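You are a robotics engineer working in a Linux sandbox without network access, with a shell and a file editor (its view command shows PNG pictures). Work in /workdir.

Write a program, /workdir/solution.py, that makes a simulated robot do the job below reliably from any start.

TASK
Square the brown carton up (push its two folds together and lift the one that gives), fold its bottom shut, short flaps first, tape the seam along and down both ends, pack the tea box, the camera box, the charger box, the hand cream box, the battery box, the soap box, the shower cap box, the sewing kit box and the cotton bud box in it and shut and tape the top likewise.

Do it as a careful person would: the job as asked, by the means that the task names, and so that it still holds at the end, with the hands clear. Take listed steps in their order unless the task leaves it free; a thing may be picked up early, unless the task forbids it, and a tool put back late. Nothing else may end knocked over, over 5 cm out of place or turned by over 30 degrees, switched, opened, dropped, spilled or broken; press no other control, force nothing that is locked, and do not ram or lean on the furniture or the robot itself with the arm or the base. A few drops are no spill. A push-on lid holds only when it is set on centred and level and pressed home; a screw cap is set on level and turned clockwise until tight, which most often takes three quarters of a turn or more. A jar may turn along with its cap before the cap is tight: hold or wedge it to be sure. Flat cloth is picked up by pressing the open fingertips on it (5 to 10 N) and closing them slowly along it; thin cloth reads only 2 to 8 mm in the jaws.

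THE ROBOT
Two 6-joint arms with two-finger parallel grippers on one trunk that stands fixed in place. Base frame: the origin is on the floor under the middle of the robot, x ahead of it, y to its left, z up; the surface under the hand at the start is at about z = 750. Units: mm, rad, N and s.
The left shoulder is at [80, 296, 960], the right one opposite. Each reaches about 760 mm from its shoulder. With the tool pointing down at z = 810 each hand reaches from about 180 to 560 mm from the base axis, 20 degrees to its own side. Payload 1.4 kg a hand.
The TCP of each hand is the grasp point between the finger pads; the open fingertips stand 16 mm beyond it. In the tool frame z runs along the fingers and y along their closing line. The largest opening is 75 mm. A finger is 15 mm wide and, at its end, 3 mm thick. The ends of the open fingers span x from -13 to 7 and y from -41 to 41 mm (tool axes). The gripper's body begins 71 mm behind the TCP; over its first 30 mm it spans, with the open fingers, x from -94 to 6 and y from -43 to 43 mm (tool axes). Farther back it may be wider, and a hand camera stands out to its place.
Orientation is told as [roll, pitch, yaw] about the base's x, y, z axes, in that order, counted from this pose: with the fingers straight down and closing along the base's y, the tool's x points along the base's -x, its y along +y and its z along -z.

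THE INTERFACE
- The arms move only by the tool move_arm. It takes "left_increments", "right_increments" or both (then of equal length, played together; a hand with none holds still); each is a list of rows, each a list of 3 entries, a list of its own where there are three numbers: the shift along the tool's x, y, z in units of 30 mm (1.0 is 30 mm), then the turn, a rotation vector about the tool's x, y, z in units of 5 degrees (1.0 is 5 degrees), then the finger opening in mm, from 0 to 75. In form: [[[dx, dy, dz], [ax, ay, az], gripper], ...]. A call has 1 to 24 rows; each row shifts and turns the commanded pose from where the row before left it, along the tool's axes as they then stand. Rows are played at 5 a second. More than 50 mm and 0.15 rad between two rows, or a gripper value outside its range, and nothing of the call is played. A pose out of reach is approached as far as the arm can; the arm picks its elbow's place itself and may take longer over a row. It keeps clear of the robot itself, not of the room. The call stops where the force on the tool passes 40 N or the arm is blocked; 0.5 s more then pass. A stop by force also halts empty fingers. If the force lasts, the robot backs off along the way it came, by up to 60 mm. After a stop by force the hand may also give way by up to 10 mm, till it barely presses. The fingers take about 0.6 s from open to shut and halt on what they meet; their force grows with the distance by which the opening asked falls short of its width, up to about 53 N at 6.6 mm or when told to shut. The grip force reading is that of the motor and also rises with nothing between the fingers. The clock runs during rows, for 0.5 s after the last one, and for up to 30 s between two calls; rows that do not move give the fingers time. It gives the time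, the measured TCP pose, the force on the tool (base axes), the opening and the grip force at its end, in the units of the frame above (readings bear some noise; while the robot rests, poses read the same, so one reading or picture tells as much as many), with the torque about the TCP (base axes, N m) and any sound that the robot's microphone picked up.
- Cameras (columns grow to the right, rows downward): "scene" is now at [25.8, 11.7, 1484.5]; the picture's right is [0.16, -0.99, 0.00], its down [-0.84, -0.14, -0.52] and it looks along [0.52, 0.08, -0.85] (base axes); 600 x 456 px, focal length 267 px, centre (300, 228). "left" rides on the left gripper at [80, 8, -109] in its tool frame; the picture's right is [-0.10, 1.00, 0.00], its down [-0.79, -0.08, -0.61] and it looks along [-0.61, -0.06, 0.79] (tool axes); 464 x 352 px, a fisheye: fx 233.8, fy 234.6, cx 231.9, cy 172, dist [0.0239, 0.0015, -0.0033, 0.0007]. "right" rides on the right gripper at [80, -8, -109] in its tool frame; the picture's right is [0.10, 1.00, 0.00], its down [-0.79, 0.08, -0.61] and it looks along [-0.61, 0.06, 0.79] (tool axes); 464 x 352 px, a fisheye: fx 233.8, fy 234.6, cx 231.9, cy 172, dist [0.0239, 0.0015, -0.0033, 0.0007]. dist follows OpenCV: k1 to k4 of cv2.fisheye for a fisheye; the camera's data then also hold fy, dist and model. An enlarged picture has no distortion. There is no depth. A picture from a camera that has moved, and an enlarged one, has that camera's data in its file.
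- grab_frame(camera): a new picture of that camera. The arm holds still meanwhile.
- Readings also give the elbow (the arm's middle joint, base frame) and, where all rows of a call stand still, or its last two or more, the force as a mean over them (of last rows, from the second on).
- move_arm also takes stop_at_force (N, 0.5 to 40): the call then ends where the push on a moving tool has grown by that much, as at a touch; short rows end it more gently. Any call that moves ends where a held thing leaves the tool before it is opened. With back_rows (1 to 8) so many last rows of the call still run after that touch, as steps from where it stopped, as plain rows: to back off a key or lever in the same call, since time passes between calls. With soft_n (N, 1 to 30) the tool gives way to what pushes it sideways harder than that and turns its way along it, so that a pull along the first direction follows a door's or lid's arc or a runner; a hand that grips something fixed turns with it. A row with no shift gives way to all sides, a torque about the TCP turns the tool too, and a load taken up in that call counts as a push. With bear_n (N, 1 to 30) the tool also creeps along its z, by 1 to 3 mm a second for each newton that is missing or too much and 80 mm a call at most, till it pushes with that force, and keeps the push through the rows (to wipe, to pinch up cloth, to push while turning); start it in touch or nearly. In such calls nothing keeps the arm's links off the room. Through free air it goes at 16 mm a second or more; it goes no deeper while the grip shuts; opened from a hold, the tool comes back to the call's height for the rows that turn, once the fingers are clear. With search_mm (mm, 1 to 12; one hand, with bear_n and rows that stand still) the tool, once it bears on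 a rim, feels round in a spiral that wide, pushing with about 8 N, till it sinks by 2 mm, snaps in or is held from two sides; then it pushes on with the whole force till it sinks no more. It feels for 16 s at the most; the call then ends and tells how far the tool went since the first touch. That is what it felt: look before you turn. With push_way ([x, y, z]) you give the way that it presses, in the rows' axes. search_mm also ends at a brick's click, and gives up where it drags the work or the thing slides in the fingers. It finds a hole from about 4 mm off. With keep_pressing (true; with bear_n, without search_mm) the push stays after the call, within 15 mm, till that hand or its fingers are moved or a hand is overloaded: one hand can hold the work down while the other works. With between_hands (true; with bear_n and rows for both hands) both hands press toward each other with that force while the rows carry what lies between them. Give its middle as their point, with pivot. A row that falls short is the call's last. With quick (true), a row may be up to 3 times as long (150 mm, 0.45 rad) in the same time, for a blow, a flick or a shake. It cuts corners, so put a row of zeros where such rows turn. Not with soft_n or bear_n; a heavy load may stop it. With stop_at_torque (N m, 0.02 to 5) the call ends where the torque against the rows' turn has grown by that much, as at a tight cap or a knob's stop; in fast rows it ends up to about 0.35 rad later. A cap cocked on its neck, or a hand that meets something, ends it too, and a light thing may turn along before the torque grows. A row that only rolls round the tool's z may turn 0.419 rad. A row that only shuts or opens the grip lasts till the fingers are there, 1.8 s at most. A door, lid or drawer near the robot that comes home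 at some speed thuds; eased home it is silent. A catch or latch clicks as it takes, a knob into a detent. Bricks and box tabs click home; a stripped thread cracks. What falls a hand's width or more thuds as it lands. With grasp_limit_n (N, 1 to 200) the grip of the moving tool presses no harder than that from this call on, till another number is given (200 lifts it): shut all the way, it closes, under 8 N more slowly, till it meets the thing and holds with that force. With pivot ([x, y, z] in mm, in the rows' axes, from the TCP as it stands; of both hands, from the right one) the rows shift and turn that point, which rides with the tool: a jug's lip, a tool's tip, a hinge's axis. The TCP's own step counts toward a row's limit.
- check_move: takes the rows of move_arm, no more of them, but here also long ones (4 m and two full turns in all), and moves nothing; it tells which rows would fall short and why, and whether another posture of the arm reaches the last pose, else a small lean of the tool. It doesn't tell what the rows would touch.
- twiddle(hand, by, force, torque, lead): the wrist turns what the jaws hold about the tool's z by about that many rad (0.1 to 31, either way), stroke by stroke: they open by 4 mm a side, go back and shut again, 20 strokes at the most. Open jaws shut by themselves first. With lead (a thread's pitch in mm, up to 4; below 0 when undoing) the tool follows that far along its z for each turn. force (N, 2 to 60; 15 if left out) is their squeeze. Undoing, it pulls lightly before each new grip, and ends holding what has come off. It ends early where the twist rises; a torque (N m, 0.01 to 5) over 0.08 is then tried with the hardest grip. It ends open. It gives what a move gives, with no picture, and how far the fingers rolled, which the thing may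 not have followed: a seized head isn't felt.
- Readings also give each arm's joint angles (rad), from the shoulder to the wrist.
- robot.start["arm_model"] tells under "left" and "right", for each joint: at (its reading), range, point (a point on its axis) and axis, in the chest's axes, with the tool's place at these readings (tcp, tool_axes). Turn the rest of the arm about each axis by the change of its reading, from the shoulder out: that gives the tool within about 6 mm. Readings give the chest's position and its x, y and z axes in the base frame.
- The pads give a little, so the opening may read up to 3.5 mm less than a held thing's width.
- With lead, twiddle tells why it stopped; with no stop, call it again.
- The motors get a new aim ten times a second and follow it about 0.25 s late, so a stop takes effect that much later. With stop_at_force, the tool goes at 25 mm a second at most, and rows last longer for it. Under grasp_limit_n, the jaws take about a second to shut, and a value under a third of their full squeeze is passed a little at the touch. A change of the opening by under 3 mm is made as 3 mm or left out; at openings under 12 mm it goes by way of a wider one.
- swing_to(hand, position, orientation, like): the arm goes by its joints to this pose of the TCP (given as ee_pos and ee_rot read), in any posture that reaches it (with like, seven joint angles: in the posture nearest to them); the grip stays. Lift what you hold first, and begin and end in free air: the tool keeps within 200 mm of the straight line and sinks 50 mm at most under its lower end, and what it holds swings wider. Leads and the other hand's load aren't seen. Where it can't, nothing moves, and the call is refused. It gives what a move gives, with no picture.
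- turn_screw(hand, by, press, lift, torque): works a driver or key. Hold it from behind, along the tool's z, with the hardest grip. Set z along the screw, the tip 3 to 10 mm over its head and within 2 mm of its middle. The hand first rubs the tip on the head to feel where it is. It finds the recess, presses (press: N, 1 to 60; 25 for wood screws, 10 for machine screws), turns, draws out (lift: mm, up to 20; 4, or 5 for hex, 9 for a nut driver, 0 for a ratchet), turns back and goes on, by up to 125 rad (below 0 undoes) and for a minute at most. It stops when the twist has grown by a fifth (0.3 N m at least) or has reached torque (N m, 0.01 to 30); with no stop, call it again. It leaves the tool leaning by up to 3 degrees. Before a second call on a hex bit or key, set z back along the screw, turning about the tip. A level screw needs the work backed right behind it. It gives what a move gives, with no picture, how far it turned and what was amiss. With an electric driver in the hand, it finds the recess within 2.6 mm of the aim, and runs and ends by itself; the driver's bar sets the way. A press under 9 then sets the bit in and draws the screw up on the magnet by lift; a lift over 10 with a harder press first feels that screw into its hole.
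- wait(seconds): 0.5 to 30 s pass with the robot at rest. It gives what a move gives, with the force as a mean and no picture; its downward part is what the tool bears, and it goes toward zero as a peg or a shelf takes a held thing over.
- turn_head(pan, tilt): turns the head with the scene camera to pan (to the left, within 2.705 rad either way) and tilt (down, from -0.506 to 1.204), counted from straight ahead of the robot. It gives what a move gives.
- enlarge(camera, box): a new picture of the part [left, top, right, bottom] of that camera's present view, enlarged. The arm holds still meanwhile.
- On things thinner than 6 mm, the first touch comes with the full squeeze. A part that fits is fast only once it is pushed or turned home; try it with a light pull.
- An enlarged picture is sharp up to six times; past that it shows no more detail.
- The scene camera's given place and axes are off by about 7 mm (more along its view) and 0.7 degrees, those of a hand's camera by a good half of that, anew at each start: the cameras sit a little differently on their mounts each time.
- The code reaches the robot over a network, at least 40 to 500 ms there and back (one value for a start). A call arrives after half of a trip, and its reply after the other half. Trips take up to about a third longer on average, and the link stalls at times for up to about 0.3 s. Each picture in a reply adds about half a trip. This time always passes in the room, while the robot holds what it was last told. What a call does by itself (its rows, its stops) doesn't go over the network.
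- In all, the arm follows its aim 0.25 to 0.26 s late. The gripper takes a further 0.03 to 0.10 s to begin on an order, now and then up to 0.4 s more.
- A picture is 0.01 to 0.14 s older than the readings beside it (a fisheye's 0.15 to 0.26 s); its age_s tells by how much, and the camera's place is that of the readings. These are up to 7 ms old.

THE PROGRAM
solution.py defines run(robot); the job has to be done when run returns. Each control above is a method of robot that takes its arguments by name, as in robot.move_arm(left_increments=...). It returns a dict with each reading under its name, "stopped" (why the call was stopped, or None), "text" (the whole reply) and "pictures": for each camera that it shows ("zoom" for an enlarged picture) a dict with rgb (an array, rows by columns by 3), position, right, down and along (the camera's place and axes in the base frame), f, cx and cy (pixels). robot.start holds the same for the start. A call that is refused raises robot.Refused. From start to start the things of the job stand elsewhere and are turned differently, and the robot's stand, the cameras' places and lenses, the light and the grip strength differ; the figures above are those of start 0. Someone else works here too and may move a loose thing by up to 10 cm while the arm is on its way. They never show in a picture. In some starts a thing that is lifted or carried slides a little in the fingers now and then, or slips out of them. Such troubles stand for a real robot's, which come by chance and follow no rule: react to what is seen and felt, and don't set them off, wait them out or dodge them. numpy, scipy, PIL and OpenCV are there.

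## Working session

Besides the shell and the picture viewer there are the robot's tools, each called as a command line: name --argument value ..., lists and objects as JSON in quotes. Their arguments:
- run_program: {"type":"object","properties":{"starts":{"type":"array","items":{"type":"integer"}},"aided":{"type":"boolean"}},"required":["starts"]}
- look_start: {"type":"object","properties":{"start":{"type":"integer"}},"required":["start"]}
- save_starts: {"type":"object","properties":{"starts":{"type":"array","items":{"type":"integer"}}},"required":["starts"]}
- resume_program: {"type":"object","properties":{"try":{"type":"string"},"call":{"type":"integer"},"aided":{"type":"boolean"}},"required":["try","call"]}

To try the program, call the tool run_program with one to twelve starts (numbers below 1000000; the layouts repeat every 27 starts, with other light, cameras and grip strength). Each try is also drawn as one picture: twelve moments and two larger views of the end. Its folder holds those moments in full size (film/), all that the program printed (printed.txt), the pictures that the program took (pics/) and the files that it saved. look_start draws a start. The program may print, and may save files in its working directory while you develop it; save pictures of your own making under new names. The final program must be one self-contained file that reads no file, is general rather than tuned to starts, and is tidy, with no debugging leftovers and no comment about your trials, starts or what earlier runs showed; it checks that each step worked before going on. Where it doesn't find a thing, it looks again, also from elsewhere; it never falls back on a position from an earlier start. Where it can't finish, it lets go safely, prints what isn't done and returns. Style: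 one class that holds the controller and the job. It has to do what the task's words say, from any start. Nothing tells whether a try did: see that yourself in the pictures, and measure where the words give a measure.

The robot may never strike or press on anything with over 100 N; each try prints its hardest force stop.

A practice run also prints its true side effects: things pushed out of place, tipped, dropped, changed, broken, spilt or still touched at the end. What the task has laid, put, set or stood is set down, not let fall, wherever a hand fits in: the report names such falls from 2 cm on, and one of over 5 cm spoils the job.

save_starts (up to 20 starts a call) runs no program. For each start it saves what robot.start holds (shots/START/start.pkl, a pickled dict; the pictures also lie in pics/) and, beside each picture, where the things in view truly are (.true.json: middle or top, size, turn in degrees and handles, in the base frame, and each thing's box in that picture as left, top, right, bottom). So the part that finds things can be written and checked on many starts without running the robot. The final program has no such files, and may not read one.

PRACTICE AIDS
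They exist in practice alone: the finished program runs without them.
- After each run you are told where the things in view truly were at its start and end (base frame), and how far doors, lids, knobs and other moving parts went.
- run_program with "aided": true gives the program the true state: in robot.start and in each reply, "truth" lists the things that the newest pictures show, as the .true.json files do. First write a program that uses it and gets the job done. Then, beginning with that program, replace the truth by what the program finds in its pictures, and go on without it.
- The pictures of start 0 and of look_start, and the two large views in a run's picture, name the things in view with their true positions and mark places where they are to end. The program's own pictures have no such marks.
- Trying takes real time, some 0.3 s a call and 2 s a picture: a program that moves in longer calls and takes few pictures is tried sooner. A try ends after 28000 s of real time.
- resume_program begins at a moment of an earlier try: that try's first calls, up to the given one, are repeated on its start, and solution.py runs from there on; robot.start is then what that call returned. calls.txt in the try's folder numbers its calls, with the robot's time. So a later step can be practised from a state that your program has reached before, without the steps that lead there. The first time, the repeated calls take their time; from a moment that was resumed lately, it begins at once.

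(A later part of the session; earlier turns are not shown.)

```bash
cd /workdir && cat src/a_vision.py src/a_wcarton.py src/a_xgun.py
```

```text
def make_view(picture):
    """A picture as tints, blurred much and little, with its camera; axes are its right, down and along."""
    position, axes = vec(*picture['position']), np.c_[picture['right'], picture['down'], picture['along']]
    light = np.log(picture['rgb'].astype(np.float32) + 8)
    tints = np.dstack([light[..., 0] - light[..., 1], light[..., 2] - light[..., 1], light[..., 1]])
    return View(position, axes, vec(picture['f'], picture.get('fy', picture['f'])), vec(picture['cx'], picture['cy']) - 0.5,
                picture.get('dist'), cv2.GaussianBlur(tints, (0, 0), 2.2), cv2.GaussianBlur(tints, (0, 0), 0.7),
                np.ones(tints.shape[:2], np.float32))


def project(view, points):
    local = (points - view.position) @ view.axes
    across = local[..., :2]
    if view.dist is None:
        return view.middle + view.focal * across / np.maximum(local[..., 2:], 1)
    radius = norm(across) + 1e-9
    angle = np.arctan2(radius, local[..., 2])
    return view.middle + view.focal * across * (angle * np.polyval([*view.dist[::-1], 1], angle ** 2) / radius)[..., None]


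def sample(image, pixels):
    """The image at the pixels; 0 outside it."""
    flat = pixels.reshape(-1, 2).astype(np.float32)
    padded = np.resize(flat, (len(flat) // 1000 + 1, 1000, 2))
    values = cv2.remap(image, padded, None, cv2.INTER_LINEAR)
    return values.reshape(-1, *image.shape[2:])[:len(flat)].reshape(pixels.shape[:-1] + image.shape[2:])


def hide(view, points):
    """Marks the hull of the points as hiding what is behind it."""
    ahead = points[(points - view.position) @ view.axes[:, 2] > 5]
    if len(ahead):
        hull = cv2.convexHull(np.clip(project(view, ahead), -5000, 5000).astype(np.int32))
        cv2.fillConvexPoly(view.clear, hull, 0)
        cv2.polylines(view.clear, [hull], True, 0, 9)


def steps(view, lines, reach):
    """The mean step in tint across lines of points (..., point, xyz), with the share of each that is in sight."""
    pixels = project(view, lines)
    along = np.gradient(pixels, axis=-2)
    aside = reach * along[..., ::-1] * (1, -1) / (norm(along)[..., None] + 1e-9)
    image = view.soft if reach > 2 else view.sharp
    seen = np.floor(sample(view.clear, pixels + aside) * sample(view.clear, pixels - aside) + 0.01)
    step = (sample(image, pixels + aside) - sample(image, pixels - aside)) * seen[..., None]
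    return step.sum(-2) / (seen.sum(-1, keepdims=True) + 0.5), seen.mean(-1)


def contrast(step):
    return np.log1p(norm(step * (2.5, 2.5, 1)) / 0.1)


def climb(score, start, spread, rounds=12, count=120):
    """The parameters near start with the best score(parameters, reach in pixels), by a narrowing random search."""
    random = np.random.default_rng(0)
    best, spread = vec(*start), np.diag(vec(*spread))
    for i in range(rounds):
        moves = np.r_[np.zeros((1, len(best))), random.normal(size=(count, len(best)))] @ spread
        scores = score(best + moves, 3.0 if i < rounds // 3 else 1.3)
        elite = moves[np.argsort(-scores)[:count // 9]]
        spread = np.linalg.cholesky(0.7 * elite.T @ elite / len(elite) + 0.3 * spread.T @ spread + 1e-9 * np.eye(len(best))).T
        best = best + (elite[0] + elite.mean(0)) / 2
    return best, scores.max()


_ALONG = np.linspace(-0.8, 0.8, 7)
EDGES = np.array([np.insert(np.tile(corner, (len(_ALONG), 1)), axis, _ALONG, 1)
                  for axis in range(3) for corner in grid((-1, 1), (-1, 1))])
EDGE_FACES = np.array([np.diag(edge[3])[edge[3] != 0] for edge in EDGES.round(3)])


def box_score(view, half, centre, axes, reach):
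    """How well the edges of a box at these poses match the picture."""
    rows = axes.transpose(0, 2, 1)
    eye = np.einsum('nij,nj->ni', rows, view.position - centre)
    facing = ((EDGE_FACES @ eye.T).T - (np.abs(EDGE_FACES) @ half).T).max(1) / norm(eye)[:, None]
    step, seen = steps(view, centre[:, None, None] + (EDGES * half) @ rows[:, None], reach)
    weight = (facing > 0) * np.repeat(half, 4)
    return (contrast(step) * seen * weight).sum(1) / weight.sum(1)


def fit_box(view, box, spread, rounds=12):
    """The box, moved (x, y, z, yaw) to where the picture shows it, and the score of the match."""
    found, score = climb(lambda x, reach: box_score(view, box.half, x[:, :3], turn(Z, x[:, 3]), reach),
                         (*box.centre, box.yaw), spread, rounds)
    return Block(found[:3], found[3], box.half), score


def tint_miss(view, name, tints, table):
    """How far tints, against the table's there, are from a box's, in units of what is usual."""
    tint = vec(*TINTS[name])
    usual = np.r_[[0.04 + 0.25 * norm(tint[:2])] * 2, 0.1 + 0.3 * norm(tint[:2]) + 0.15 * abs(tint[2])]
    return norm((tints - table - tint) / usual)


def likeness(view, name, box, table_tint):
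    """How much a box's top has its tint, from 0 to 1."""
    top = project(view, box.centre + (grid(_ALONG, _ALONG, (1,)) * box.half) @ turn(Z, -box.yaw))
    ring = project(view, box.centre - box.half[2] * Z + 62 * heading(np.arange(0, 360, 10)))
    table = np.r_[table_tint, np.percentile(sample(view.sharp, ring)[:, 2], 70) - 0.03]
    return np.exp(-tint_miss(view, name, np.median(sample(view.sharp, top), 0), table) ** 2 / 12)


def find_table(view):
    """The table's top by its front edge, and its tint."""
    tint = np.median(sample(view.sharp, project(view, grid(np.arange(380, 660, 10), np.arange(100, 380, 10), (TABLE,)))), 0)
    like = np.float32(norm(view.sharp[..., :2] - tint[:2]) < 0.08) * (view.sharp[..., 2] > tint[2] - 0.45)
    distance, yaw = grid(np.arange(100, 420, 4), np.arange(-52, 53, 2)).T
    ahead, aside = grid((-30, -18, -6, 6, 18, 30), np.arange(-450, 451, 30)).T
    pixels = project(view, (np.c_[ahead, aside, 0 * ahead] + distance[:, None, None] * X) @ turn(Z, -yaw) + TABLE * Z)
    best = ((sample(like, pixels) - 0.5) * sample(view.clear, pixels) * np.sign(ahead)).sum(1).argmax()
    return Block((distance[best] + 260) * heading(yaw[best]) + TABLE * Z, yaw[best], vec(252, 900, 100)), tint[:2]


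def find_box(view, name, half, table, table_tint):
    """Searches the table for a box that lies with these half sizes. Gives the best match and its score."""
    xs, ys = np.arange(200, 850, 4), np.arange(-520, 600, 4)
    points = grid(xs, ys, (TABLE + 2 * half[2],)).reshape(len(xs), len(ys), 3)
    pixels = project(view, points)
    tints = sample(view.sharp, pixels)
    around = np.dstack([np.broadcast_to(table_tint, (len(xs), len(ys), 2)), cv2.medianBlur(np.uint8(tints[..., 2] * 40), 35) / 40])
    like = np.exp(-tint_miss(view, name, tints, around) ** 2 / 2) * sample(view.clear, pixels)
    blobs = (cv2.blur(like, (9, 9)) - cv2.blur(like, (29, 29))) * (gap(table, points) < -38)
    best = None, 0
    for _ in range(4):
        peak = np.unravel_index(blobs.argmax(), blobs.shape)
        if blobs[peak] < 0.1:
            break
        blobs[norm(points - points[peak]) < 45] = 0
        tries = grid(*[np.arange(-18, 19, 6)] * 2, (-half[2],), np.arange(0, 180, 12)) + np.r_[points[peak], 0]
        scores = box_score(view, half, tries[:, :3], turn(Z, tries[:, 3]), 3)
        for quarter in (tries[:, 3] < 90, tries[:, 3] >= 90):
            start = tries[quarter][scores[quarter].argmax()]
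            box, score = fit_box(view, Block(start[:3], start[3], half), (3, 3, 0, 7))
            score *= likeness(view, name, box, table_tint) * (gap(table, box.centre) < -32)
            best = max(best, (box, score), key=lambda match: match[1])
    return best


def sight(view, pixels):
    """The directions of pixels in the camera's own axes."""
    across = (pixels - view.middle) / view.focal
    radius = angle = norm(across)[..., None] + 1e-9
    if view.dist is None:
        return unit(np.concatenate([across, radius ** 0], -1))
    for _ in range(5):
        angle = radius / np.polyval([*view.dist[::-1], 1], angle ** 2)
    return np.concatenate([across / radius * np.sin(angle), np.cos(angle)], -1)


def fingertip_pixel(brightest, guess):
    """The end of the dark fingertip that points up in a hand camera's picture near a pixel."""
    pixels = guess + grid(np.arange(-22, 22, 0.25), np.arange(-22, 22, 0.25))[:, ::-1].reshape(176, 176, 2)
    patch = np.exp(sample(brightest, pixels))
    dark, light = np.percentile(patch, (4, 60))
    labels, sizes = cv2.connectedComponentsWithStats(np.uint8(patch <= 0.72 * dark + 0.28 * light + 0.01))[1:3]
    finger = pixels[labels == 1 + sizes[1:, cv2.CC_STAT_AREA].argmax()]
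    top = finger[:, 1].min()
    return vec(finger[finger[:, 1] < top + 3, 0].mean(), top)


def refine(residuals, doubt):
    """The corrections, each expected within its doubt, that make the residual vectors small; outliers weigh less."""
    x = np.zeros(len(doubt))
    for scale in (8, 4, 2, 1, 1, 1):
        now = residuals(x)
        weight = np.repeat(1 / np.hypot(1, norm(now) / scale), 3) / 0.8
        slopes = np.stack([(residuals(x + step) - now).ravel() for step in np.eye(len(x)) * 1e-3], 1) / 1e-3
        x -= np.linalg.lstsq(np.r_[slopes * weight[:, None], np.diag(1 / doubt)],
                             np.r_[now.ravel() * weight, x / doubt], rcond=None)[0]
    return x


def carton_panels(x, stance):
    """The corners of the walls and flaps for rows of (x, y, z, yaw, shear, the four folds at the open end)."""
    lying, shut = stance
    u, v = heading(x[:, 3] - 90), heading(x[:, 3])
    mouth, across = (-v, Z + 0 * v) if lying else (Z + 0 * v, v)
    shear = x[:, 4:5]
    slant = u * cos(shear) + across * sin(shear)
    middle = x[:, :3] + Z * (5 + 84 * np.abs(sin(shear)) if lying else 52 if shut else 136)
    square = (u * sin(shear) - across * cos(shear))
    panels = []
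    for i, (along, half, out, apart) in enumerate(((slant, 85, -square, -120 * u), (slant, 85, square, 120 * u),
                                                   (u, 120, -across, -85 * slant), (u, 120, across, 85 * slant))):
        centre, (height, inset) = middle + apart + 2.5 * out, (46.6, 5) if i < 2 else (51, 2)
        strips = [(centre - height * mouth, centre + height * mouth, half + 1)]
        for end, fold in (1, x[:, 5 + i, None]), (-1, 90.0 * shut):
            hinge = centre + end * height * mouth
            strips.append((hinge, hinge + (136 - height) * (end * mouth * cos(fold) - out * sin(fold)), half - inset))
        panels += [np.stack([a - w * along, a + w * along, b + w * along, b - w * along], 1) for a, b, w in strips]
    return np.stack(panels, 1)


def _segments():
    """Short stretches of all panels' edges, as weights of the panels' corners."""
    corners, found = np.eye(48).reshape(12, 4, 48), []
    for panel, side in grid(range(12), range(4)).astype(int):
        if side or panel % 3:
            share = np.linspace(0.04, 0.96, 10 if side % 2 else 20).reshape(-1, 5, 1)
            found += list(corners[panel, side] * (1 - share) + corners[panel, (side + 1) % 4] * share)
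    return np.array(found)


SEGMENTS = _segments()


def unhidden(eye, points, panels):
    """Which points no panel hides from the eye."""
    frame = np.stack([panels[:, 1] - panels[:, 0], panels[:, 3] - panels[:, 0]], -1)
    normal = unit(np.cross(frame[..., 0], frame[..., 1]))
    inward = np.linalg.inv(np.concatenate([frame, normal[..., None]], -1))
    start, end = (np.einsum('kij,...kj->...ki', inward, p[..., None, :] - panels[:, 0]) for p in (eye, points))
    crossing = start + (end - start) * (start[..., 2:] / (start[..., 2:] - end[..., 2:] + 1e-9))
    covers = (start[..., 2] * end[..., 2] < 0) & (np.abs(end[..., 2]) > 3) & (np.abs(crossing[..., :2] - 0.5) < 0.52).all(-1)
    return ~covers.any(-1)


def snap(view, lines, x, start, spread, reach):
    """Moves the parameters x so that the lines(x) come to lie on edges within reach pixels of them."""
    probes = np.eye(len(x)) * 0.1
    pixels = project(view, lines(x + np.r_[probes[:1] * 0, probes]))
    normal = unit(pixels[0, :, -1] - pixels[0, :, 0] + 1e-6)[:, ::-1] * (1, -1)
    slopes = ((pixels[1:] - pixels[0]).mean(2) * normal).sum(-1).T / 0.1 * spread
    offsets = np.arange(-reach - 1, reach + 1.1, 0.5)
    band = pixels[0][:, None] + offsets[:, None, None] * normal[:, None, None]
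    profile, seen = sample(view.sharp, band).mean(2), sample(view.clear, band).min((1, 2)) > 0.99
    strength = contrast(profile[:, 4:] - profile[:, :-4]) * np.exp(-(offsets[2:-2] / reach) ** 2 / 2) * seen[:, None]
    offset, trust = offsets[2:-2][strength.argmax(1)], np.maximum(strength.max(1) - 0.2, 0)
    step = np.zeros(len(x))
    for scale in reach, reach / 2, 1.2, 1.2:
        weight = trust / (1 + ((offset - slopes @ step) / scale) ** 2)
        step = np.linalg.lstsq(np.r_[slopes * weight[:, None], np.eye(len(x))],
                               np.r_[offset * weight, (start - x) / spread], rcond=None)[0]
    return x + step * spread


def fit_carton(view, brown, stance, start, spread):
    """The carton's parameters that match the picture, first by its brown area, then by its edges.

    Also gives how much of it is brown and how much brown lies just outside it."""
    def cover(corners):
        mask = np.zeros(small.shape, np.uint8)
        for panel in np.clip(corners * 4, -9000, 9000).astype(np.int32):
            cv2.fillConvexPoly(mask, panel, 1, shift=4)
        return mask

    def area_score(tries, _):
        areas = [small[cover(corners) > 0].sum() for corners in project(view, carton_panels(tries, stance))]
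        return areas - 3 * norm((tries - start) / spread) ** 2

    def lines(tries):
        return (segments.reshape(-1, 48) @ carton_panels(tries, stance).reshape(-1, 48, 3)).reshape(len(tries), -1, 5, 3)

    start, spread = vec(*start), vec(*spread) + 0.01
    small = ((brown - 0.5) * view.clear)[::4, ::4]
    x = climb(area_score, start, spread, 16, 150)[0]
    for reach in 12, 9, 6, 4, 3, 2:
        panels = carton_panels(x[None], stance)[0]
        segments = SEGMENTS[unhidden(view.position, SEGMENTS @ panels.reshape(48, 3), panels).all(1)]
        x = snap(view, lines, x, start, spread, reach)
    inside = cover(project(view, panels))
    around = cv2.dilate(inside, np.ones((9, 9))) - cv2.dilate(inside, np.ones((3, 3)))
    return x, (small[inside > 0] > 0).sum() / max((small[inside > 0] != 0).sum(), 1), (small[around > 0] > 0).mean()


def brownness(view, table_tint):
    red, blue = np.moveaxis(view.sharp[..., :2] - table_tint, -1, 0)
    return (red > 0.1) & (red < 0.48) & (np.abs(blue + 1.35 * red) < 0.04 + 0.4 * red)


def ring(radius, angles):
    """Points on the upper face of the lying gun's roll, from the place on the handle where it is gripped."""
    return vec(82, 25, 24) + radius * heading(angles)


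def find_gun(view):
    """The grip and yaw of the lying tape gun by its blue hub and handle and its orange roll, and how well they match."""
    def share(mask, places, yaws, points):
        pixels = project(view, places[:, None] + points @ turn(Z, -yaws))
        return (sample(mask, pixels).sum(1)) / (sample(view.clear, pixels).sum(1) + 0.1 * len(points))

    def edge_score(x, reach):
        axes = turn(Z, x[:, 3])
        step, seen = steps(view, x[:, None, None, :3] + rims @ axes.transpose(0, 2, 1)[:, None], reach)
        return (contrast(step) * seen).mean(1) + box_score(view, vec(60, 11, 16), x[:, :3] + axes @ vec(-48, 0, -1), axes, reach)

    warmth = view.sharp[..., 0] - view.sharp[..., 1]
    warmth -= np.median(warmth[view.clear > 0])
    blue, orange = np.float32(warmth < -0.3) * view.clear, np.float32(warmth > 0.3) * view.clear
    around, handle = np.arange(0, 360, 24), grid(np.arange(-100, 5, 8), (-5, 5), (12,))
    places = grid(np.arange(220, 820, 7), np.arange(-760, -120, 7), (GUN_GRIP,))
    hubs = share(blue, places, 0, ring(27, around)) * share(orange, places, 0, ring(46, around))
    yaws = np.arange(-180, 180, 3)
    places = places[hubs.argmax()] + ring(0, 0) - ring(0, 0) @ turn(Z, -yaws)
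    handles = share(blue, places, yaws, handle)
    best = np.argmax(np.convolve(handles, np.ones(3), 'same'))
    rims = np.concatenate([ring(radius, around[:, None] + np.linspace(-10, 10, 7)) for radius in (37.5, 55)])
    x = climb(edge_score, (*places[best], yaws[best]), (5, 5, 0, 3), 15)[0]
    return x[:3], x[3], min(hubs.max(), handles[best])
```

```bash
cd /workdir && cat src/c_look.py src/e_boxes.py
```

```text
    # ---------------------------------------------------------------- looking

    def view_of(self, camera, picture):
        """The picture with its camera's corrected pose, and the robot marked as hiding things."""
        view, mount = make_view(picture), self.mount[camera]
        if camera == 'scene':
            view = view._replace(position=view.position + view.axes @ mount[:3], axes=view.axes @ spin(mount[3:]))
        else:
            (read_p, read_R), (p, R) = self.read_pose(camera), self.pose(camera)
            view = view._replace(position=p + R @ (read_R.T @ (view.position - read_p) + mount[:3]),
                                 axes=R @ spin(mount[3:]) @ read_R.T @ view.axes)
        for hand in HANDS:
            p, R = self.pose(hand)
            finger, other, body, camera_part = hand_parts(self.opening(hand))
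            for part in finger, other, grid((-97, 0), (-75, 75), (-62, -90)):
                hide(view, p + part @ R.T)
            if hand != camera:
                ball = unit(grid(*[(-1, -0.4, 0.4, 1)] * 3)) * 55
                wrist, elbow = p - R @ vec(44, 0, 200), vec(*self.reading[hand + '_elbow'])
                for part in (p + body @ R.T, p + np.r_[camera_part, [(0, 0, -120)]] @ R.T,
                             np.r_[wrist + ball, elbow + ball], np.r_[elbow + ball, arm_base(hand) + ball]):
                    hide(view, part)
        return view

    def look(self, camera):
        return self.view_of(camera, self.call('grab_frame', camera=camera)['pictures'][camera])

    def zoom(self, centre, radius):
        """The head camera's enlarged view of a place."""
        whole = 2 * self.head.middle + 1
        half = whole / whole[0] * min(self.head.focal[0] * radius / norm(centre - self.head.position) * 1.35, whole[0] / 2)
        middle = np.clip(project(self.head, centre), half, whole - half)
        reply = self.call('enlarge', camera='scene', box=[int(edge) for edge in (*(middle - half), *(middle + half))])
        return self.view_of('scene', reply['pictures']['zoom'])

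    def find_boxes(self, names):
        """Finds boxes in the head camera's enlarged views: where they were, lying anywhere, or tipped over."""
        def weigh(name, box, score):
            best[name] = max(best[name], (box, score), key=lambda match: match[1])

        best = dict.fromkeys(names, (None, 0))
        for attempt in range(3):
            views = [self.zoom(vec(*place, TABLE), 270 + 50 * attempt) for place in ((480, 270), (560, -110))]
            for view, name in product(views, names):
                if name in self.boxes:
                    box, score = fit_box(view, self.boxes[name], (5, 5, 0, 5))
                    weigh(name, box, 1.25 * score * likeness(view, name, box, self.table_tint))
            for view, name, side in product(views, names, range(3 if attempt else 1)):
                if best[name][1] < 1.4:
                    box, score = find_box(view, name, np.roll(BOXES[name], side) / 2, self.table, self.table_tint)
                    weigh(name, box, score * (0.85 if side else 1))
            missing = [name for name in names if best[name][1] < 0.9]
            if not missing:
                return {name: best[name][0] for name in names}
            self.park(aside=(60, -60, 0)[attempt])
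        raise RuntimeError('cannot find the ' + ', '.join(missing) + ' box')

    def see_carton(self, stance, guess, spread):
        """Finds the carton near the guess (x, y, yaw, shear, four folds) and sets the frame by it."""
        x, spread = np.insert(vec(*guess), 2, TABLE), np.insert(vec(*spread), 2, 0)
        for attempt in range(3):
            view = self.zoom(carton_panels(x[None], stance).mean((0, 1, 2)), 200 + 2 * spread[0])
            found, inside, around = fit_carton(view, brownness(view, self.table_tint), stance, x, spread)
            self.report_carton(stance, x, found, inside, around)
            if inside > 0.75 and around < 0.2 and norm(found[:2] - x[:2]) < 60:
                break
            x[:2], spread[[0, 1, 3]] = found[:2], (45, 45, 15)
        else:
            raise RuntimeError('cannot make out the carton')
        (lying, shut), self.shear, self.folds = stance, found[4], found[5:]
        shift = -85 * cos(self.shear) * heading(found[3] - 90) if lying else (98.6 if shut else 182.6) * Z
        self.set_frame(found[:3] + shift, found[3])

    def see_standing(self, folds, doubt, moved=12):
        """Finds the standing carton again; folds and their doubt are those of the left, right, front and back flaps."""
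        self.see_carton((False, self.upright), (*self.origin[:2], self.yaw, 90, *folds),
                        (moved, moved, moved / 2.5, 0 if self.upright else 5, *np.broadcast_to(doubt, 4)))

    def see_flat(self, centre, spread):
        self.see_carton((True, False), (*centre[:2], 0, 2, 0, 0, 0, 0), (spread, spread, 18, 0, 0, 0, 0, 0))
        self.flat = self.fixtures['flat'] = Block(self.at(85, 0, 0), self.yaw, vec(136, 205, 12))

    def take_stock(self):
        """Finds the boxes and the carton, and calibrates the arms and cameras on the boxes."""
        self.rise()
        self.call('turn_head', pan=0, tilt=1.0)
        self.head = self.look('scene')
        self.table, self.table_tint = find_table(self.head)
        self.boxes = self.find_boxes(list(BOXES))
        self.see_flat(vec(450, -170), 80)
        ahead, left = heading(self.table.yaw), heading(self.table.yaw + 90)
        middle = self.table.centre + (self.origin @ left) * left
        self.fixtures['leaflet'] = Block(middle + 275 * ahead, self.table.yaw, vec(50, 220, 300))
        self.fixtures['wall'] = Block(middle + 630 * left, self.table.yaw, vec(600, 50, 600))
        self.calibrate({hand: self.survey(hand) for hand in HANDS})
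        self.see_flat(self.flat.centre, 15)
        self.lane = np.clip(self.origin[1] - 30, -130, -75)

    # ---------------------------------------------------------------- calibration

    def vantage(self, hand, pitch, roll):
        """The pose with that wrist from which the hand's camera sees most of the boxes near by."""
        p = grid(np.arange(340, 620, 30), SIDE[hand] * np.arange(-30, 330, 30), (915,))
        out = heading(bearing((p - arm_base(hand)).T))
        R = tool_axes(out * cos(pitch) - Z * sin(pitch), -out) @ turn(Z, roll * SIDE[hand])
        local = (np.array([box.centre for box in self.boxes.values()]) - p[:, None]) @ R - vec(80, 0, -109)
        tilt, aside = np.degrees(np.arctan2(-local[..., 0], local[..., 2])), np.abs(unit(local)[..., 1])
        worth = (tilt > 2) * (tilt < 45) * (aside < 0.65) * np.where(tilt > 28, 0.4, 1) * 300 / np.maximum(norm(local), 260)
        best = np.argmax(worth.sum(1) - 0.1 * self.awkwardness(hand, '', p, R, 75)[0])
        return way(p[best], R[best], 75)

    def sightings(self, view):
        """Where the boxes in a hand camera's view are, as the camera's present pose has it."""
        def outline(box):
            return box.centre + EDGES[:, ::3].reshape(-1, 3) * box.half @ turn(Z, -box.yaw)

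        def open_to_view(name, box):
            rays = outline(box) + np.linspace(0, 0.5, 12)[:, None, None] * (view.position - outline(box))
            free = np.min([gap(other, rays).min(0) for key, other in self.boxes.items() if key != name], 0) > 0
            return (free * sample(view.clear, project(view, outline(box)))).mean()

        def score(x, reach):
            Q = spin(x[:, :3])
            return sum(box_score(view, box.half, view.position + x[:, 3:] + Q @ (box.centre - view.position),
                                 Q @ turn(Z, box.yaw), reach) for box in near.values())

        near = {name: box for name, box in self.boxes.items()
                if norm(box.centre - view.position) < 480 and open_to_view(name, box) > 0.5}
        if len(near) < 2:
            return {}
        x = climb(score, np.zeros(6), (2.5, 2.5, 2.5, 8, 8, 6), 20, 240)[0]
        Q = spin(x[:3])
        given, view = view, view._replace(position=view.position - Q.T @ x[3:], axes=Q.T @ view.axes)
        fits = {name: fit_box(view, box, (3, 3, 3, 3)) for name, box in near.items() if open_to_view(name, box) > 0.8}
        return {name: given.position + Q @ (box.centre - view.position) for name, (box, score) in fits.items() if score > 1}

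    def survey(self, hand):
        """What the hand's camera sees of the boxes and of its own fingertips, in the tool frame."""
        seen, views = [], []
        for pitch, roll in (80, 0), (72, -85), (52, 0), (66, 70):
            self.swing(**{hand: self.vantage(hand, pitch, roll)})
            view, (p, R) = self.look(hand), self.pose(hand)
            views.append(view.sharp[..., 2])
            seen += [(self.joints(hand), name, RANGE * (point - view.position) @ R) for name, point in self.sightings(view).items()]
        guesses = project(view, p + FINGERTIPS @ R.T)
        pixels = np.array([fingertip_pixel(np.max(views, 0), guess) for guess in guesses])
        tips = sight(view, pixels) @ view.axes.T @ R if abs(np.diff((pixels - guesses)[:, 1])) < 6 else np.zeros((2, 3))
        self.park(hand)
        return seen, tips, (view.position - p) @ R

    def calibrate(self, surveys):
        """Finds the errors of the joints' readings and of the three cameras' mounts."""
        def boxes(error):
            eye, rays = self.head.position + self.head.axes @ error[:3], centres - self.head.position
            rays = rays @ self.head.axes @ spin(error[3:]).T @ self.head.axes.T
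            return dict(zip(self.boxes, eye + rays * (centres[:, 2:] - eye[2]) / rays[:, 2:]))

        def residuals(x):
            places, parts = boxes(x[:6]), []
            for hand, error in zip(HANDS, x[6:].reshape(2, 12)):
                seen, tips, eye = surveys[hand]
                joints, names, rays = map(np.array, zip(*seen))
                p, R = forward(hand, joints + np.radians(error[:6]))
                eye, rays = eye + error[6:9], rays @ spin(error[9:]).T
                miss = np.einsum('nji,nj->ni', R, [places[name] for name in names] - p) - eye - rays
                miss -= 0.75 * unit(rays) * (miss * unit(rays)).sum(1, keepdims=True)
                parts += [miss * 90 / norm(rays)[:, None], 2 * np.cross(FINGERTIPS - eye, tips @ spin(error[9:]).T)]
            return np.concatenate(parts)

        centres = np.array([box.centre for box in self.boxes.values()])
        x = refine(residuals, vec(4, 4, 9, *[0.4] * 3, *[0.45, 0.6, 0.8, 1.3, 1.3, 1.6, 5, 3, 6, 0.3, 0.3, 0.3] * 2))
        if np.median(norm(residuals(x))) > 2:
            raise RuntimeError('the cameras do not agree on where the boxes are')
        self.mount['scene'] = x[:6]
        self.boxes = {name: self.boxes[name]._replace(centre=centre) for name, centre in boxes(x[:6]).items()}
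        for hand, error in zip(HANDS, x[6:].reshape(2, 12)):
            self.offset[hand], self.mount[hand] = np.radians(error[:6]), error[6:]
            self.want[hand] = way(*self.pose(hand), self.want[hand][2])

    # ---------------------------------------------------------------- choosing grasps

    def obstacles(self, name):
        return {other: block for other, block in {**self.boxes, **self.fixtures}.items() if other != name}

    def awkwardness(self, hand, name, p, R, opening):
        """A cost for each of many poses by reach and clearance, and the thing that is nearest to the hand."""
        margin = np.minimum(inverse(hand, p, R)[1], inverse(hand, p + LIFT * Z, R)[1])
        cost = 100 * np.maximum(0.15 - margin, 0) + 1000 * (margin < 0.03)
        nearest, within = np.full(len(p), '', object), margin >= 0.03
        points = p[within, None] + np.concatenate(hand_parts(opening)) @ R[within].transpose(0, 2, 1)
        camera, obstacles = points[:, -8:], self.obstacles(name)
        gaps = np.array([gap(block, points).min(1) for block in obstacles.values()])
        cost[within] += (2 * np.maximum(14 - gaps.min(0), 0) + 3 * np.maximum(TABLE + 12 - camera[..., 2].min(1), 0)
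                         + 10 * np.maximum(190 - camera[..., 0].mean(1), 0))
        nearest[within] = np.array(list(obstacles))[gaps.argmin(0)]
        return cost, nearest

    def best_grasp(self, hand, name):
        box, options = self.boxes[name], []
        for across in (0, 1):
            width, length = 2 * box.half[across], 2 * box.half[1 - across]
            flip, skew, pitch, off, raised = grid((0, 180), (-16, -8, 0, 8, 16), (95, 85, 75, 66, 58, 52, 46, 42),
                                                  (0, 0.4, 0.8), (0, 6)).T
            along = box.yaw + 90 * (1 - across) + flip
            R = tool_axes(heading(along + skew) * cos(pitch)[:, None] - np.outer(sin(pitch), Z), -heading(along + skew))
            depth = min(26, 2 * box.half[2] - 4) - raised - 6 * cos(pitch)
            tip = box.centre + np.outer(box.half[2] - depth, Z)
            tip += heading(along) * (8 * cos(pitch) - off * (length / 2 - 6))[:, None]
            p, opening = tip - R @ TIP, min(75, width + 22)
            cost, nearest = self.awkwardness(hand, name, p, R, opening)
            cost += (0.1 * np.abs(pitch - 78) + 0.4 * np.abs(skew) + 10 * off ** 2 + 0.6 * raised
                     + 1.2 * np.maximum(width / cos(skew) + 15 * np.abs(sin(skew)) - 54, 0))
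            best = cost.argmin()
            options.append(Grasp(cost[best], hand, name, p[best], R[best], opening, width, nearest[best]))
        return min(options)

    def best_pull(self, hand, name):
        """For a box too far to grasp: the upper finger's pad on its top, the lower finger before it."""
        box = self.boxes[name]
        pitch, swing, roll, off, aside = grid((36, 40, 44, 48, 52, 56), (-14, 0, 14), (-90, 90), np.arange(0, 29, 3),
                                              np.arange(-16, 17, 4)).T
        azimuth = bearing(box.centre - arm_base(hand)) + swing
        R = tool_axes(heading(azimuth) * cos(pitch)[:, None] - np.outer(sin(pitch), Z), -Z) @ turn(Z, roll)
        tip = box.centre + box.half[2] * Z - heading(azimuth) * off[:, None] + heading(azimuth + 90) * aside[:, None]
        opening = np.minimum((2 * box.half[2] - 4) / cos(pitch) - 3, 60)
        down = -R[..., 1] * np.sign(R[:, 2:, 1]) * opening[:, None]
        inset = (box.half - np.abs((tip - box.centre) @ turn(Z, box.yaw)))[:, :2].min(1)
        room = np.minimum(gap(box, tip + down + 5 * R[..., 0]), gap(box, tip + down - 5 * R[..., 0]))
        cost = 12 + 2 * np.maximum(box.half[2] + 3 - inset, 0) + 3 * np.maximum(4 - room, 0) + 0.2 * np.abs(aside)
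        p, good = tip + down / 2 - R @ TIP, np.argsort(cost + 1000 * (inverse(hand, tip - R @ TIP, R)[1] < 0.03))[:300]
        extra, nearest = self.awkwardness(hand, name, p[good], R[good], 40)
        best = np.argmin(cost[good] + extra)
        i = good[best]
        return Grasp(cost[i] + extra[best], hand, name, p[i], R[i], opening[i], 0, nearest[best])

    def best_place(self, grasp, spots, dislike):
        """Which of the spots to set a grasped box on: the cost, the box's centre and the turn that it gets."""
        box = self.boxes[grasp.name]
        index, swing = grid(range(len(spots)), np.arange(-60, 61, 15)).T
        index = index.astype(int)
        centre = spots[index] + box.half[2] * Z
        angle = bearing((centre - arm_base(grasp.hand)).T) + swing - bearing(grasp.R[:, 2] - grasp.R[:, 0])
        Q = turn(Z, angle)
        cost = self.awkwardness(grasp.hand, grasp.name, centre + Q @ (grasp.p - box.centre), Q @ grasp.R, grasp.opening)[0]
        outline = centre[:, None] + (grid((-1, 0, 1), (-1, 0, 1), (-0.2,)) * box.half) @ turn(Z, -box.yaw - angle)
        room = np.min([gap(block, outline).min(1) for block in self.obstacles(grasp.name).values()], 0)
        cost += 1.2 * np.maximum(30 - room, 0) + 1000 * (room < 5) + 0.04 * np.abs(swing) + dislike[index]
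        best = cost.argmin()
        return cost[best], centre[best], angle[best]

    # ---------------------------------------------------------------- clearing the work area

    def stowed(self, centre):
        """Whether a box there is clear of the carton's work area and easy for the left hand to reach."""
        return (centre[..., 1] > self.lane + 205 + 3 * (centre[..., 2] - TABLE)) & (norm((centre - arm_base(LEFT))[..., :2]) < 635)

    def free_spots(self, name):
        """Places to stow a box on, and how much each is in the way of the work or of reaching other boxes."""
        spots = grid(np.arange(290, 680, 16), np.arange(self.lane + 247, 620, 16), (TABLE,))
        spots = spots[self.stowed(spots + vec(15, -12, self.boxes[name].half[2])) & (gap(self.table, spots) < -48) & (gap(self.fixtures['wall'], spots) > 75)]
        dislike = 0.1 * np.maximum(self.lane + 290 - spots[:, 1], 0) - 0.012 * norm(spots - vec(430, 100, TABLE))
        for other, box in self.boxes.items():
            out = box.centre - arm_base(LEFT)
            if other != name and not self.stowed(box.centre) and box.centre[1] > -20 and norm(out[:2]) > 620:
                lane = Block(box.centre - 120 * heading(bearing(out)), bearing(out), vec(120, 35, 100))
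                dislike += np.clip(45 - gap(lane, spots), 0, 40)
        return spots, dislike

    def relay_spots(self):
        """Places on the flat carton where the left hand can take a box over, and how far they are for it."""
        spots = np.array([self.at(a, b, 12) for a, b in grid(range(-75, 60, 20), range(-90, 91, 20))])
        return spots, 0.08 * np.abs(norm((spots - arm_base(LEFT))[:, :2]) - 520)

    def next_clearing(self):
        """The easiest next move toward having all boxes stowed; None when they are."""
        options = []
        for name, box in self.boxes.items():
            if not self.stowed(box.centre):
                for hand in HANDS if box.centre[2] - box.half[2] < TABLE + 6 else (LEFT,):
                    grasp = self.best_grasp(hand, name)
                    options.append(grasp._replace(cost=grasp.cost + 6 * (hand == RIGHT)))
                    if 640 < norm((box.centre - arm_base(hand))[:2]) < 770:
                        options.append(self.best_pull(hand, name))
        options = [grasp._replace(cost=grasp.cost + 12 * self.tried[grasp.hand, grasp.name, grasp.width]) for grasp in options]
        best = min(options, default=None)
        if best and best.cost > 30 and best.nearest in self.boxes and self.stowed(self.boxes[best.nearest].centre):
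            blocker = self.best_grasp(LEFT, best.nearest)
            return min(best, blocker._replace(cost=blocker.cost + 25 * self.tried[LEFT, blocker.name, blocker.width]))
        return best

    # ---------------------------------------------------------------- moving boxes

    def limit_grip(self, hand, newtons):
        self.call('move_arm', grasp_limit_n=newtons, **{hand + '_increments': [[[0, 0, 0], [0, 0, 0], self.want[hand][2]]]})

    def aim(self, grasp):
        """Looks at a box from above the grasp. Gives the grasp corrected, or None if the box is elsewhere."""
        hand, box = grasp.hand, self.boxes[grasp.name]
        p, R = self.want[hand][:2]
        vantage = grasp.p + LIFT * Z - 45 * grasp.R[:, 2] * (1, 1, 0)
        self.swing(**{hand: [loose_way(hand, np.r_[p[:2], max(p[2], 870)], R),
                             loose_way(hand, np.r_[vantage[:2], 880], grasp.R, grasp.opening)]})
        self.move(**{hand: loose_way(hand, vantage, grasp.R)})
        view = self.look(hand)
        seen, score = max((fit_box(view, box._replace(yaw=box.yaw + quarter), (7, 7, 4, 4), 18)
                           for quarter in (0, 90)[:1 + (grasp.name == 'tea')]), key=lambda match: match[1])
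        seen = seen._replace(centre=view.position + RANGE * (seen.centre - view.position))
        self.report(grasp, box, seen, score)
        if score < 0.95 or abs(seen.centre[2] - box.centre[2]) > 13:
            self.find_again()
            return None
        self.boxes[grasp.name] = seen._replace(centre=np.r_[seen.centre[:2], box.centre[2]])
        if norm(seen.centre - box.centre) > 22 or abs(seen.yaw - box.yaw) > 12:
            return None
        Q = turn(Z, seen.yaw - box.yaw)
        return grasp._replace(p=seen.centre + Q @ (grasp.p - box.centre), R=Q @ grasp.R)

    def find_again(self):
        """Takes the hands out of the way and looks for all boxes that are still on the table."""
        self.rise(height=865)
        self.boxes = self.find_boxes(list(self.boxes))
        if 'flat' in self.fixtures:
            self.see_flat(self.flat.centre, 25)
            for name, box in self.boxes.items():
                ray, raised = self.head.position - box.centre, 12 * (gap(self.flat, box.centre * (1, 1, 0) + TABLE * Z) < 0)
                self.boxes[name] = box._replace(centre=box.centre + ray / ray[2] * (TABLE + raised + box.half[2] - box.centre[2]))

    def holds(self, grasp):
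        return abs(self.opening(grasp.hand) - grasp.width + 1) < 6

    def pick(self, grasp):
        """Grasps a box and lifts it. Gives the grasp as it was made, or None."""
        hand = grasp.hand
        self.move(**{hand: way(grasp.p + 38 * Z, grasp.R)})
        self.settle(hand)
        self.move(10, **{hand: way(grasp.p)})
        self.brief(hand)
        if self.pose(hand)[0][2] - grasp.p[2] < 7:
            self.move(**{hand: way(grip=0)})
            self.brief(hand)
            made = grasp._replace(p=self.pose(hand)[0])
            if self.holds(grasp):
                self.move(15, **{hand: way(grasp.p + LIFT * Z)})
                if self.holds(grasp):
                    return made
        self.move(**{hand: [way(grip=75), way(grasp.p + LIFT * Z)]})
        return self.find_again()

    def put(self, grasp, centre, angle):
        """Carries a box low over the table and sets it down."""
        hand, box = grasp.hand, self.boxes[grasp.name]
        base, Q = arm_base(hand), turn(Z, wrap(angle))
        a, b = grasp.p - base, centre + Q @ (grasp.p - box.centre) - base
        path = []
        for share in np.linspace(0, 1, 5)[1:]:
            radius, azimuth = ((1 - share) * vec(norm(a[:2]), bearing(a)) + share * vec(norm(b[:2]), bearing(b)))
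            path.append(way(base + radius * heading(azimuth) + (max(a[2], b[2]) + LIFT) * Z, turn(Z, share * wrap(angle)) @ grasp.R))
        self.move(25, **{hand: path})
        if not self.holds(grasp):
            self.move(**{hand: way(grip=75)})
            return self.find_again()
        self.move(15, **{hand: way(base + b + 15 * Z)})
        self.settle(hand)
        self.move(8, **{hand: way(base + b - 2 * Z)})
        self.brief(hand)
        self.move(**{hand: [way(grip=grasp.opening), way(base + b + LIFT * Z)]})
        self.boxes[grasp.name] = Block(centre, box.yaw + angle, box.half)

    def pull(self, grasp):
        """Draws a box nearer under a finger's pad."""
        hand, box = grasp.hand, self.boxes[grasp.name]
        out = (box.centre - arm_base(hand)) * (1, 1, 0)
        shift = -unit(out) * np.clip(norm(out) - 650, 35, 70)
        self.move(**{hand: way(grasp.p + 38 * Z, grasp.R)})
        self.settle(hand)
        self.move(8, pressing=True, **{hand: [way(grasp.p), way(force=-4 * Z), way(grasp.p + shift, force=1.5 * unit(shift) - 4 * Z),
                                              way(), way(grasp.p + 1.2 * shift + LIFT * Z)]})
        self.find_again()

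    def clear_work_area(self):
        """Stows all boxes on the left; the right hand passes those that only it can reach by way of the flat carton."""
        last = LEFT
        for hand in HANDS:
            self.limit_grip(hand, 12)
        for _ in range(45):
            grasp = self.next_clearing()
            if grasp is None:
                return self.rise(last, height=865)
            if grasp.cost > 500:
                raise RuntimeError(f'the {grasp.name} box is out of reach')
            if grasp.hand != last:
                self.rise(last, height=865)
                last = grasp.hand
            self.tried[grasp.hand, grasp.name, grasp.width] += 1
            grasp = self.aim(grasp)
            if grasp and not grasp.width:
                self.pull(grasp)
            elif grasp:
                spots = self.free_spots(grasp.name) if last == LEFT else self.relay_spots()
                cost, centre, angle = self.best_place(grasp, *spots)
                if cost > 500:
                    raise RuntimeError(f'there is no room for the {grasp.name} box')
                grasp = self.pick(grasp)
                if grasp:
                    self.put(grasp, centre, angle)
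        raise RuntimeError('the boxes cannot be cleared away')
```

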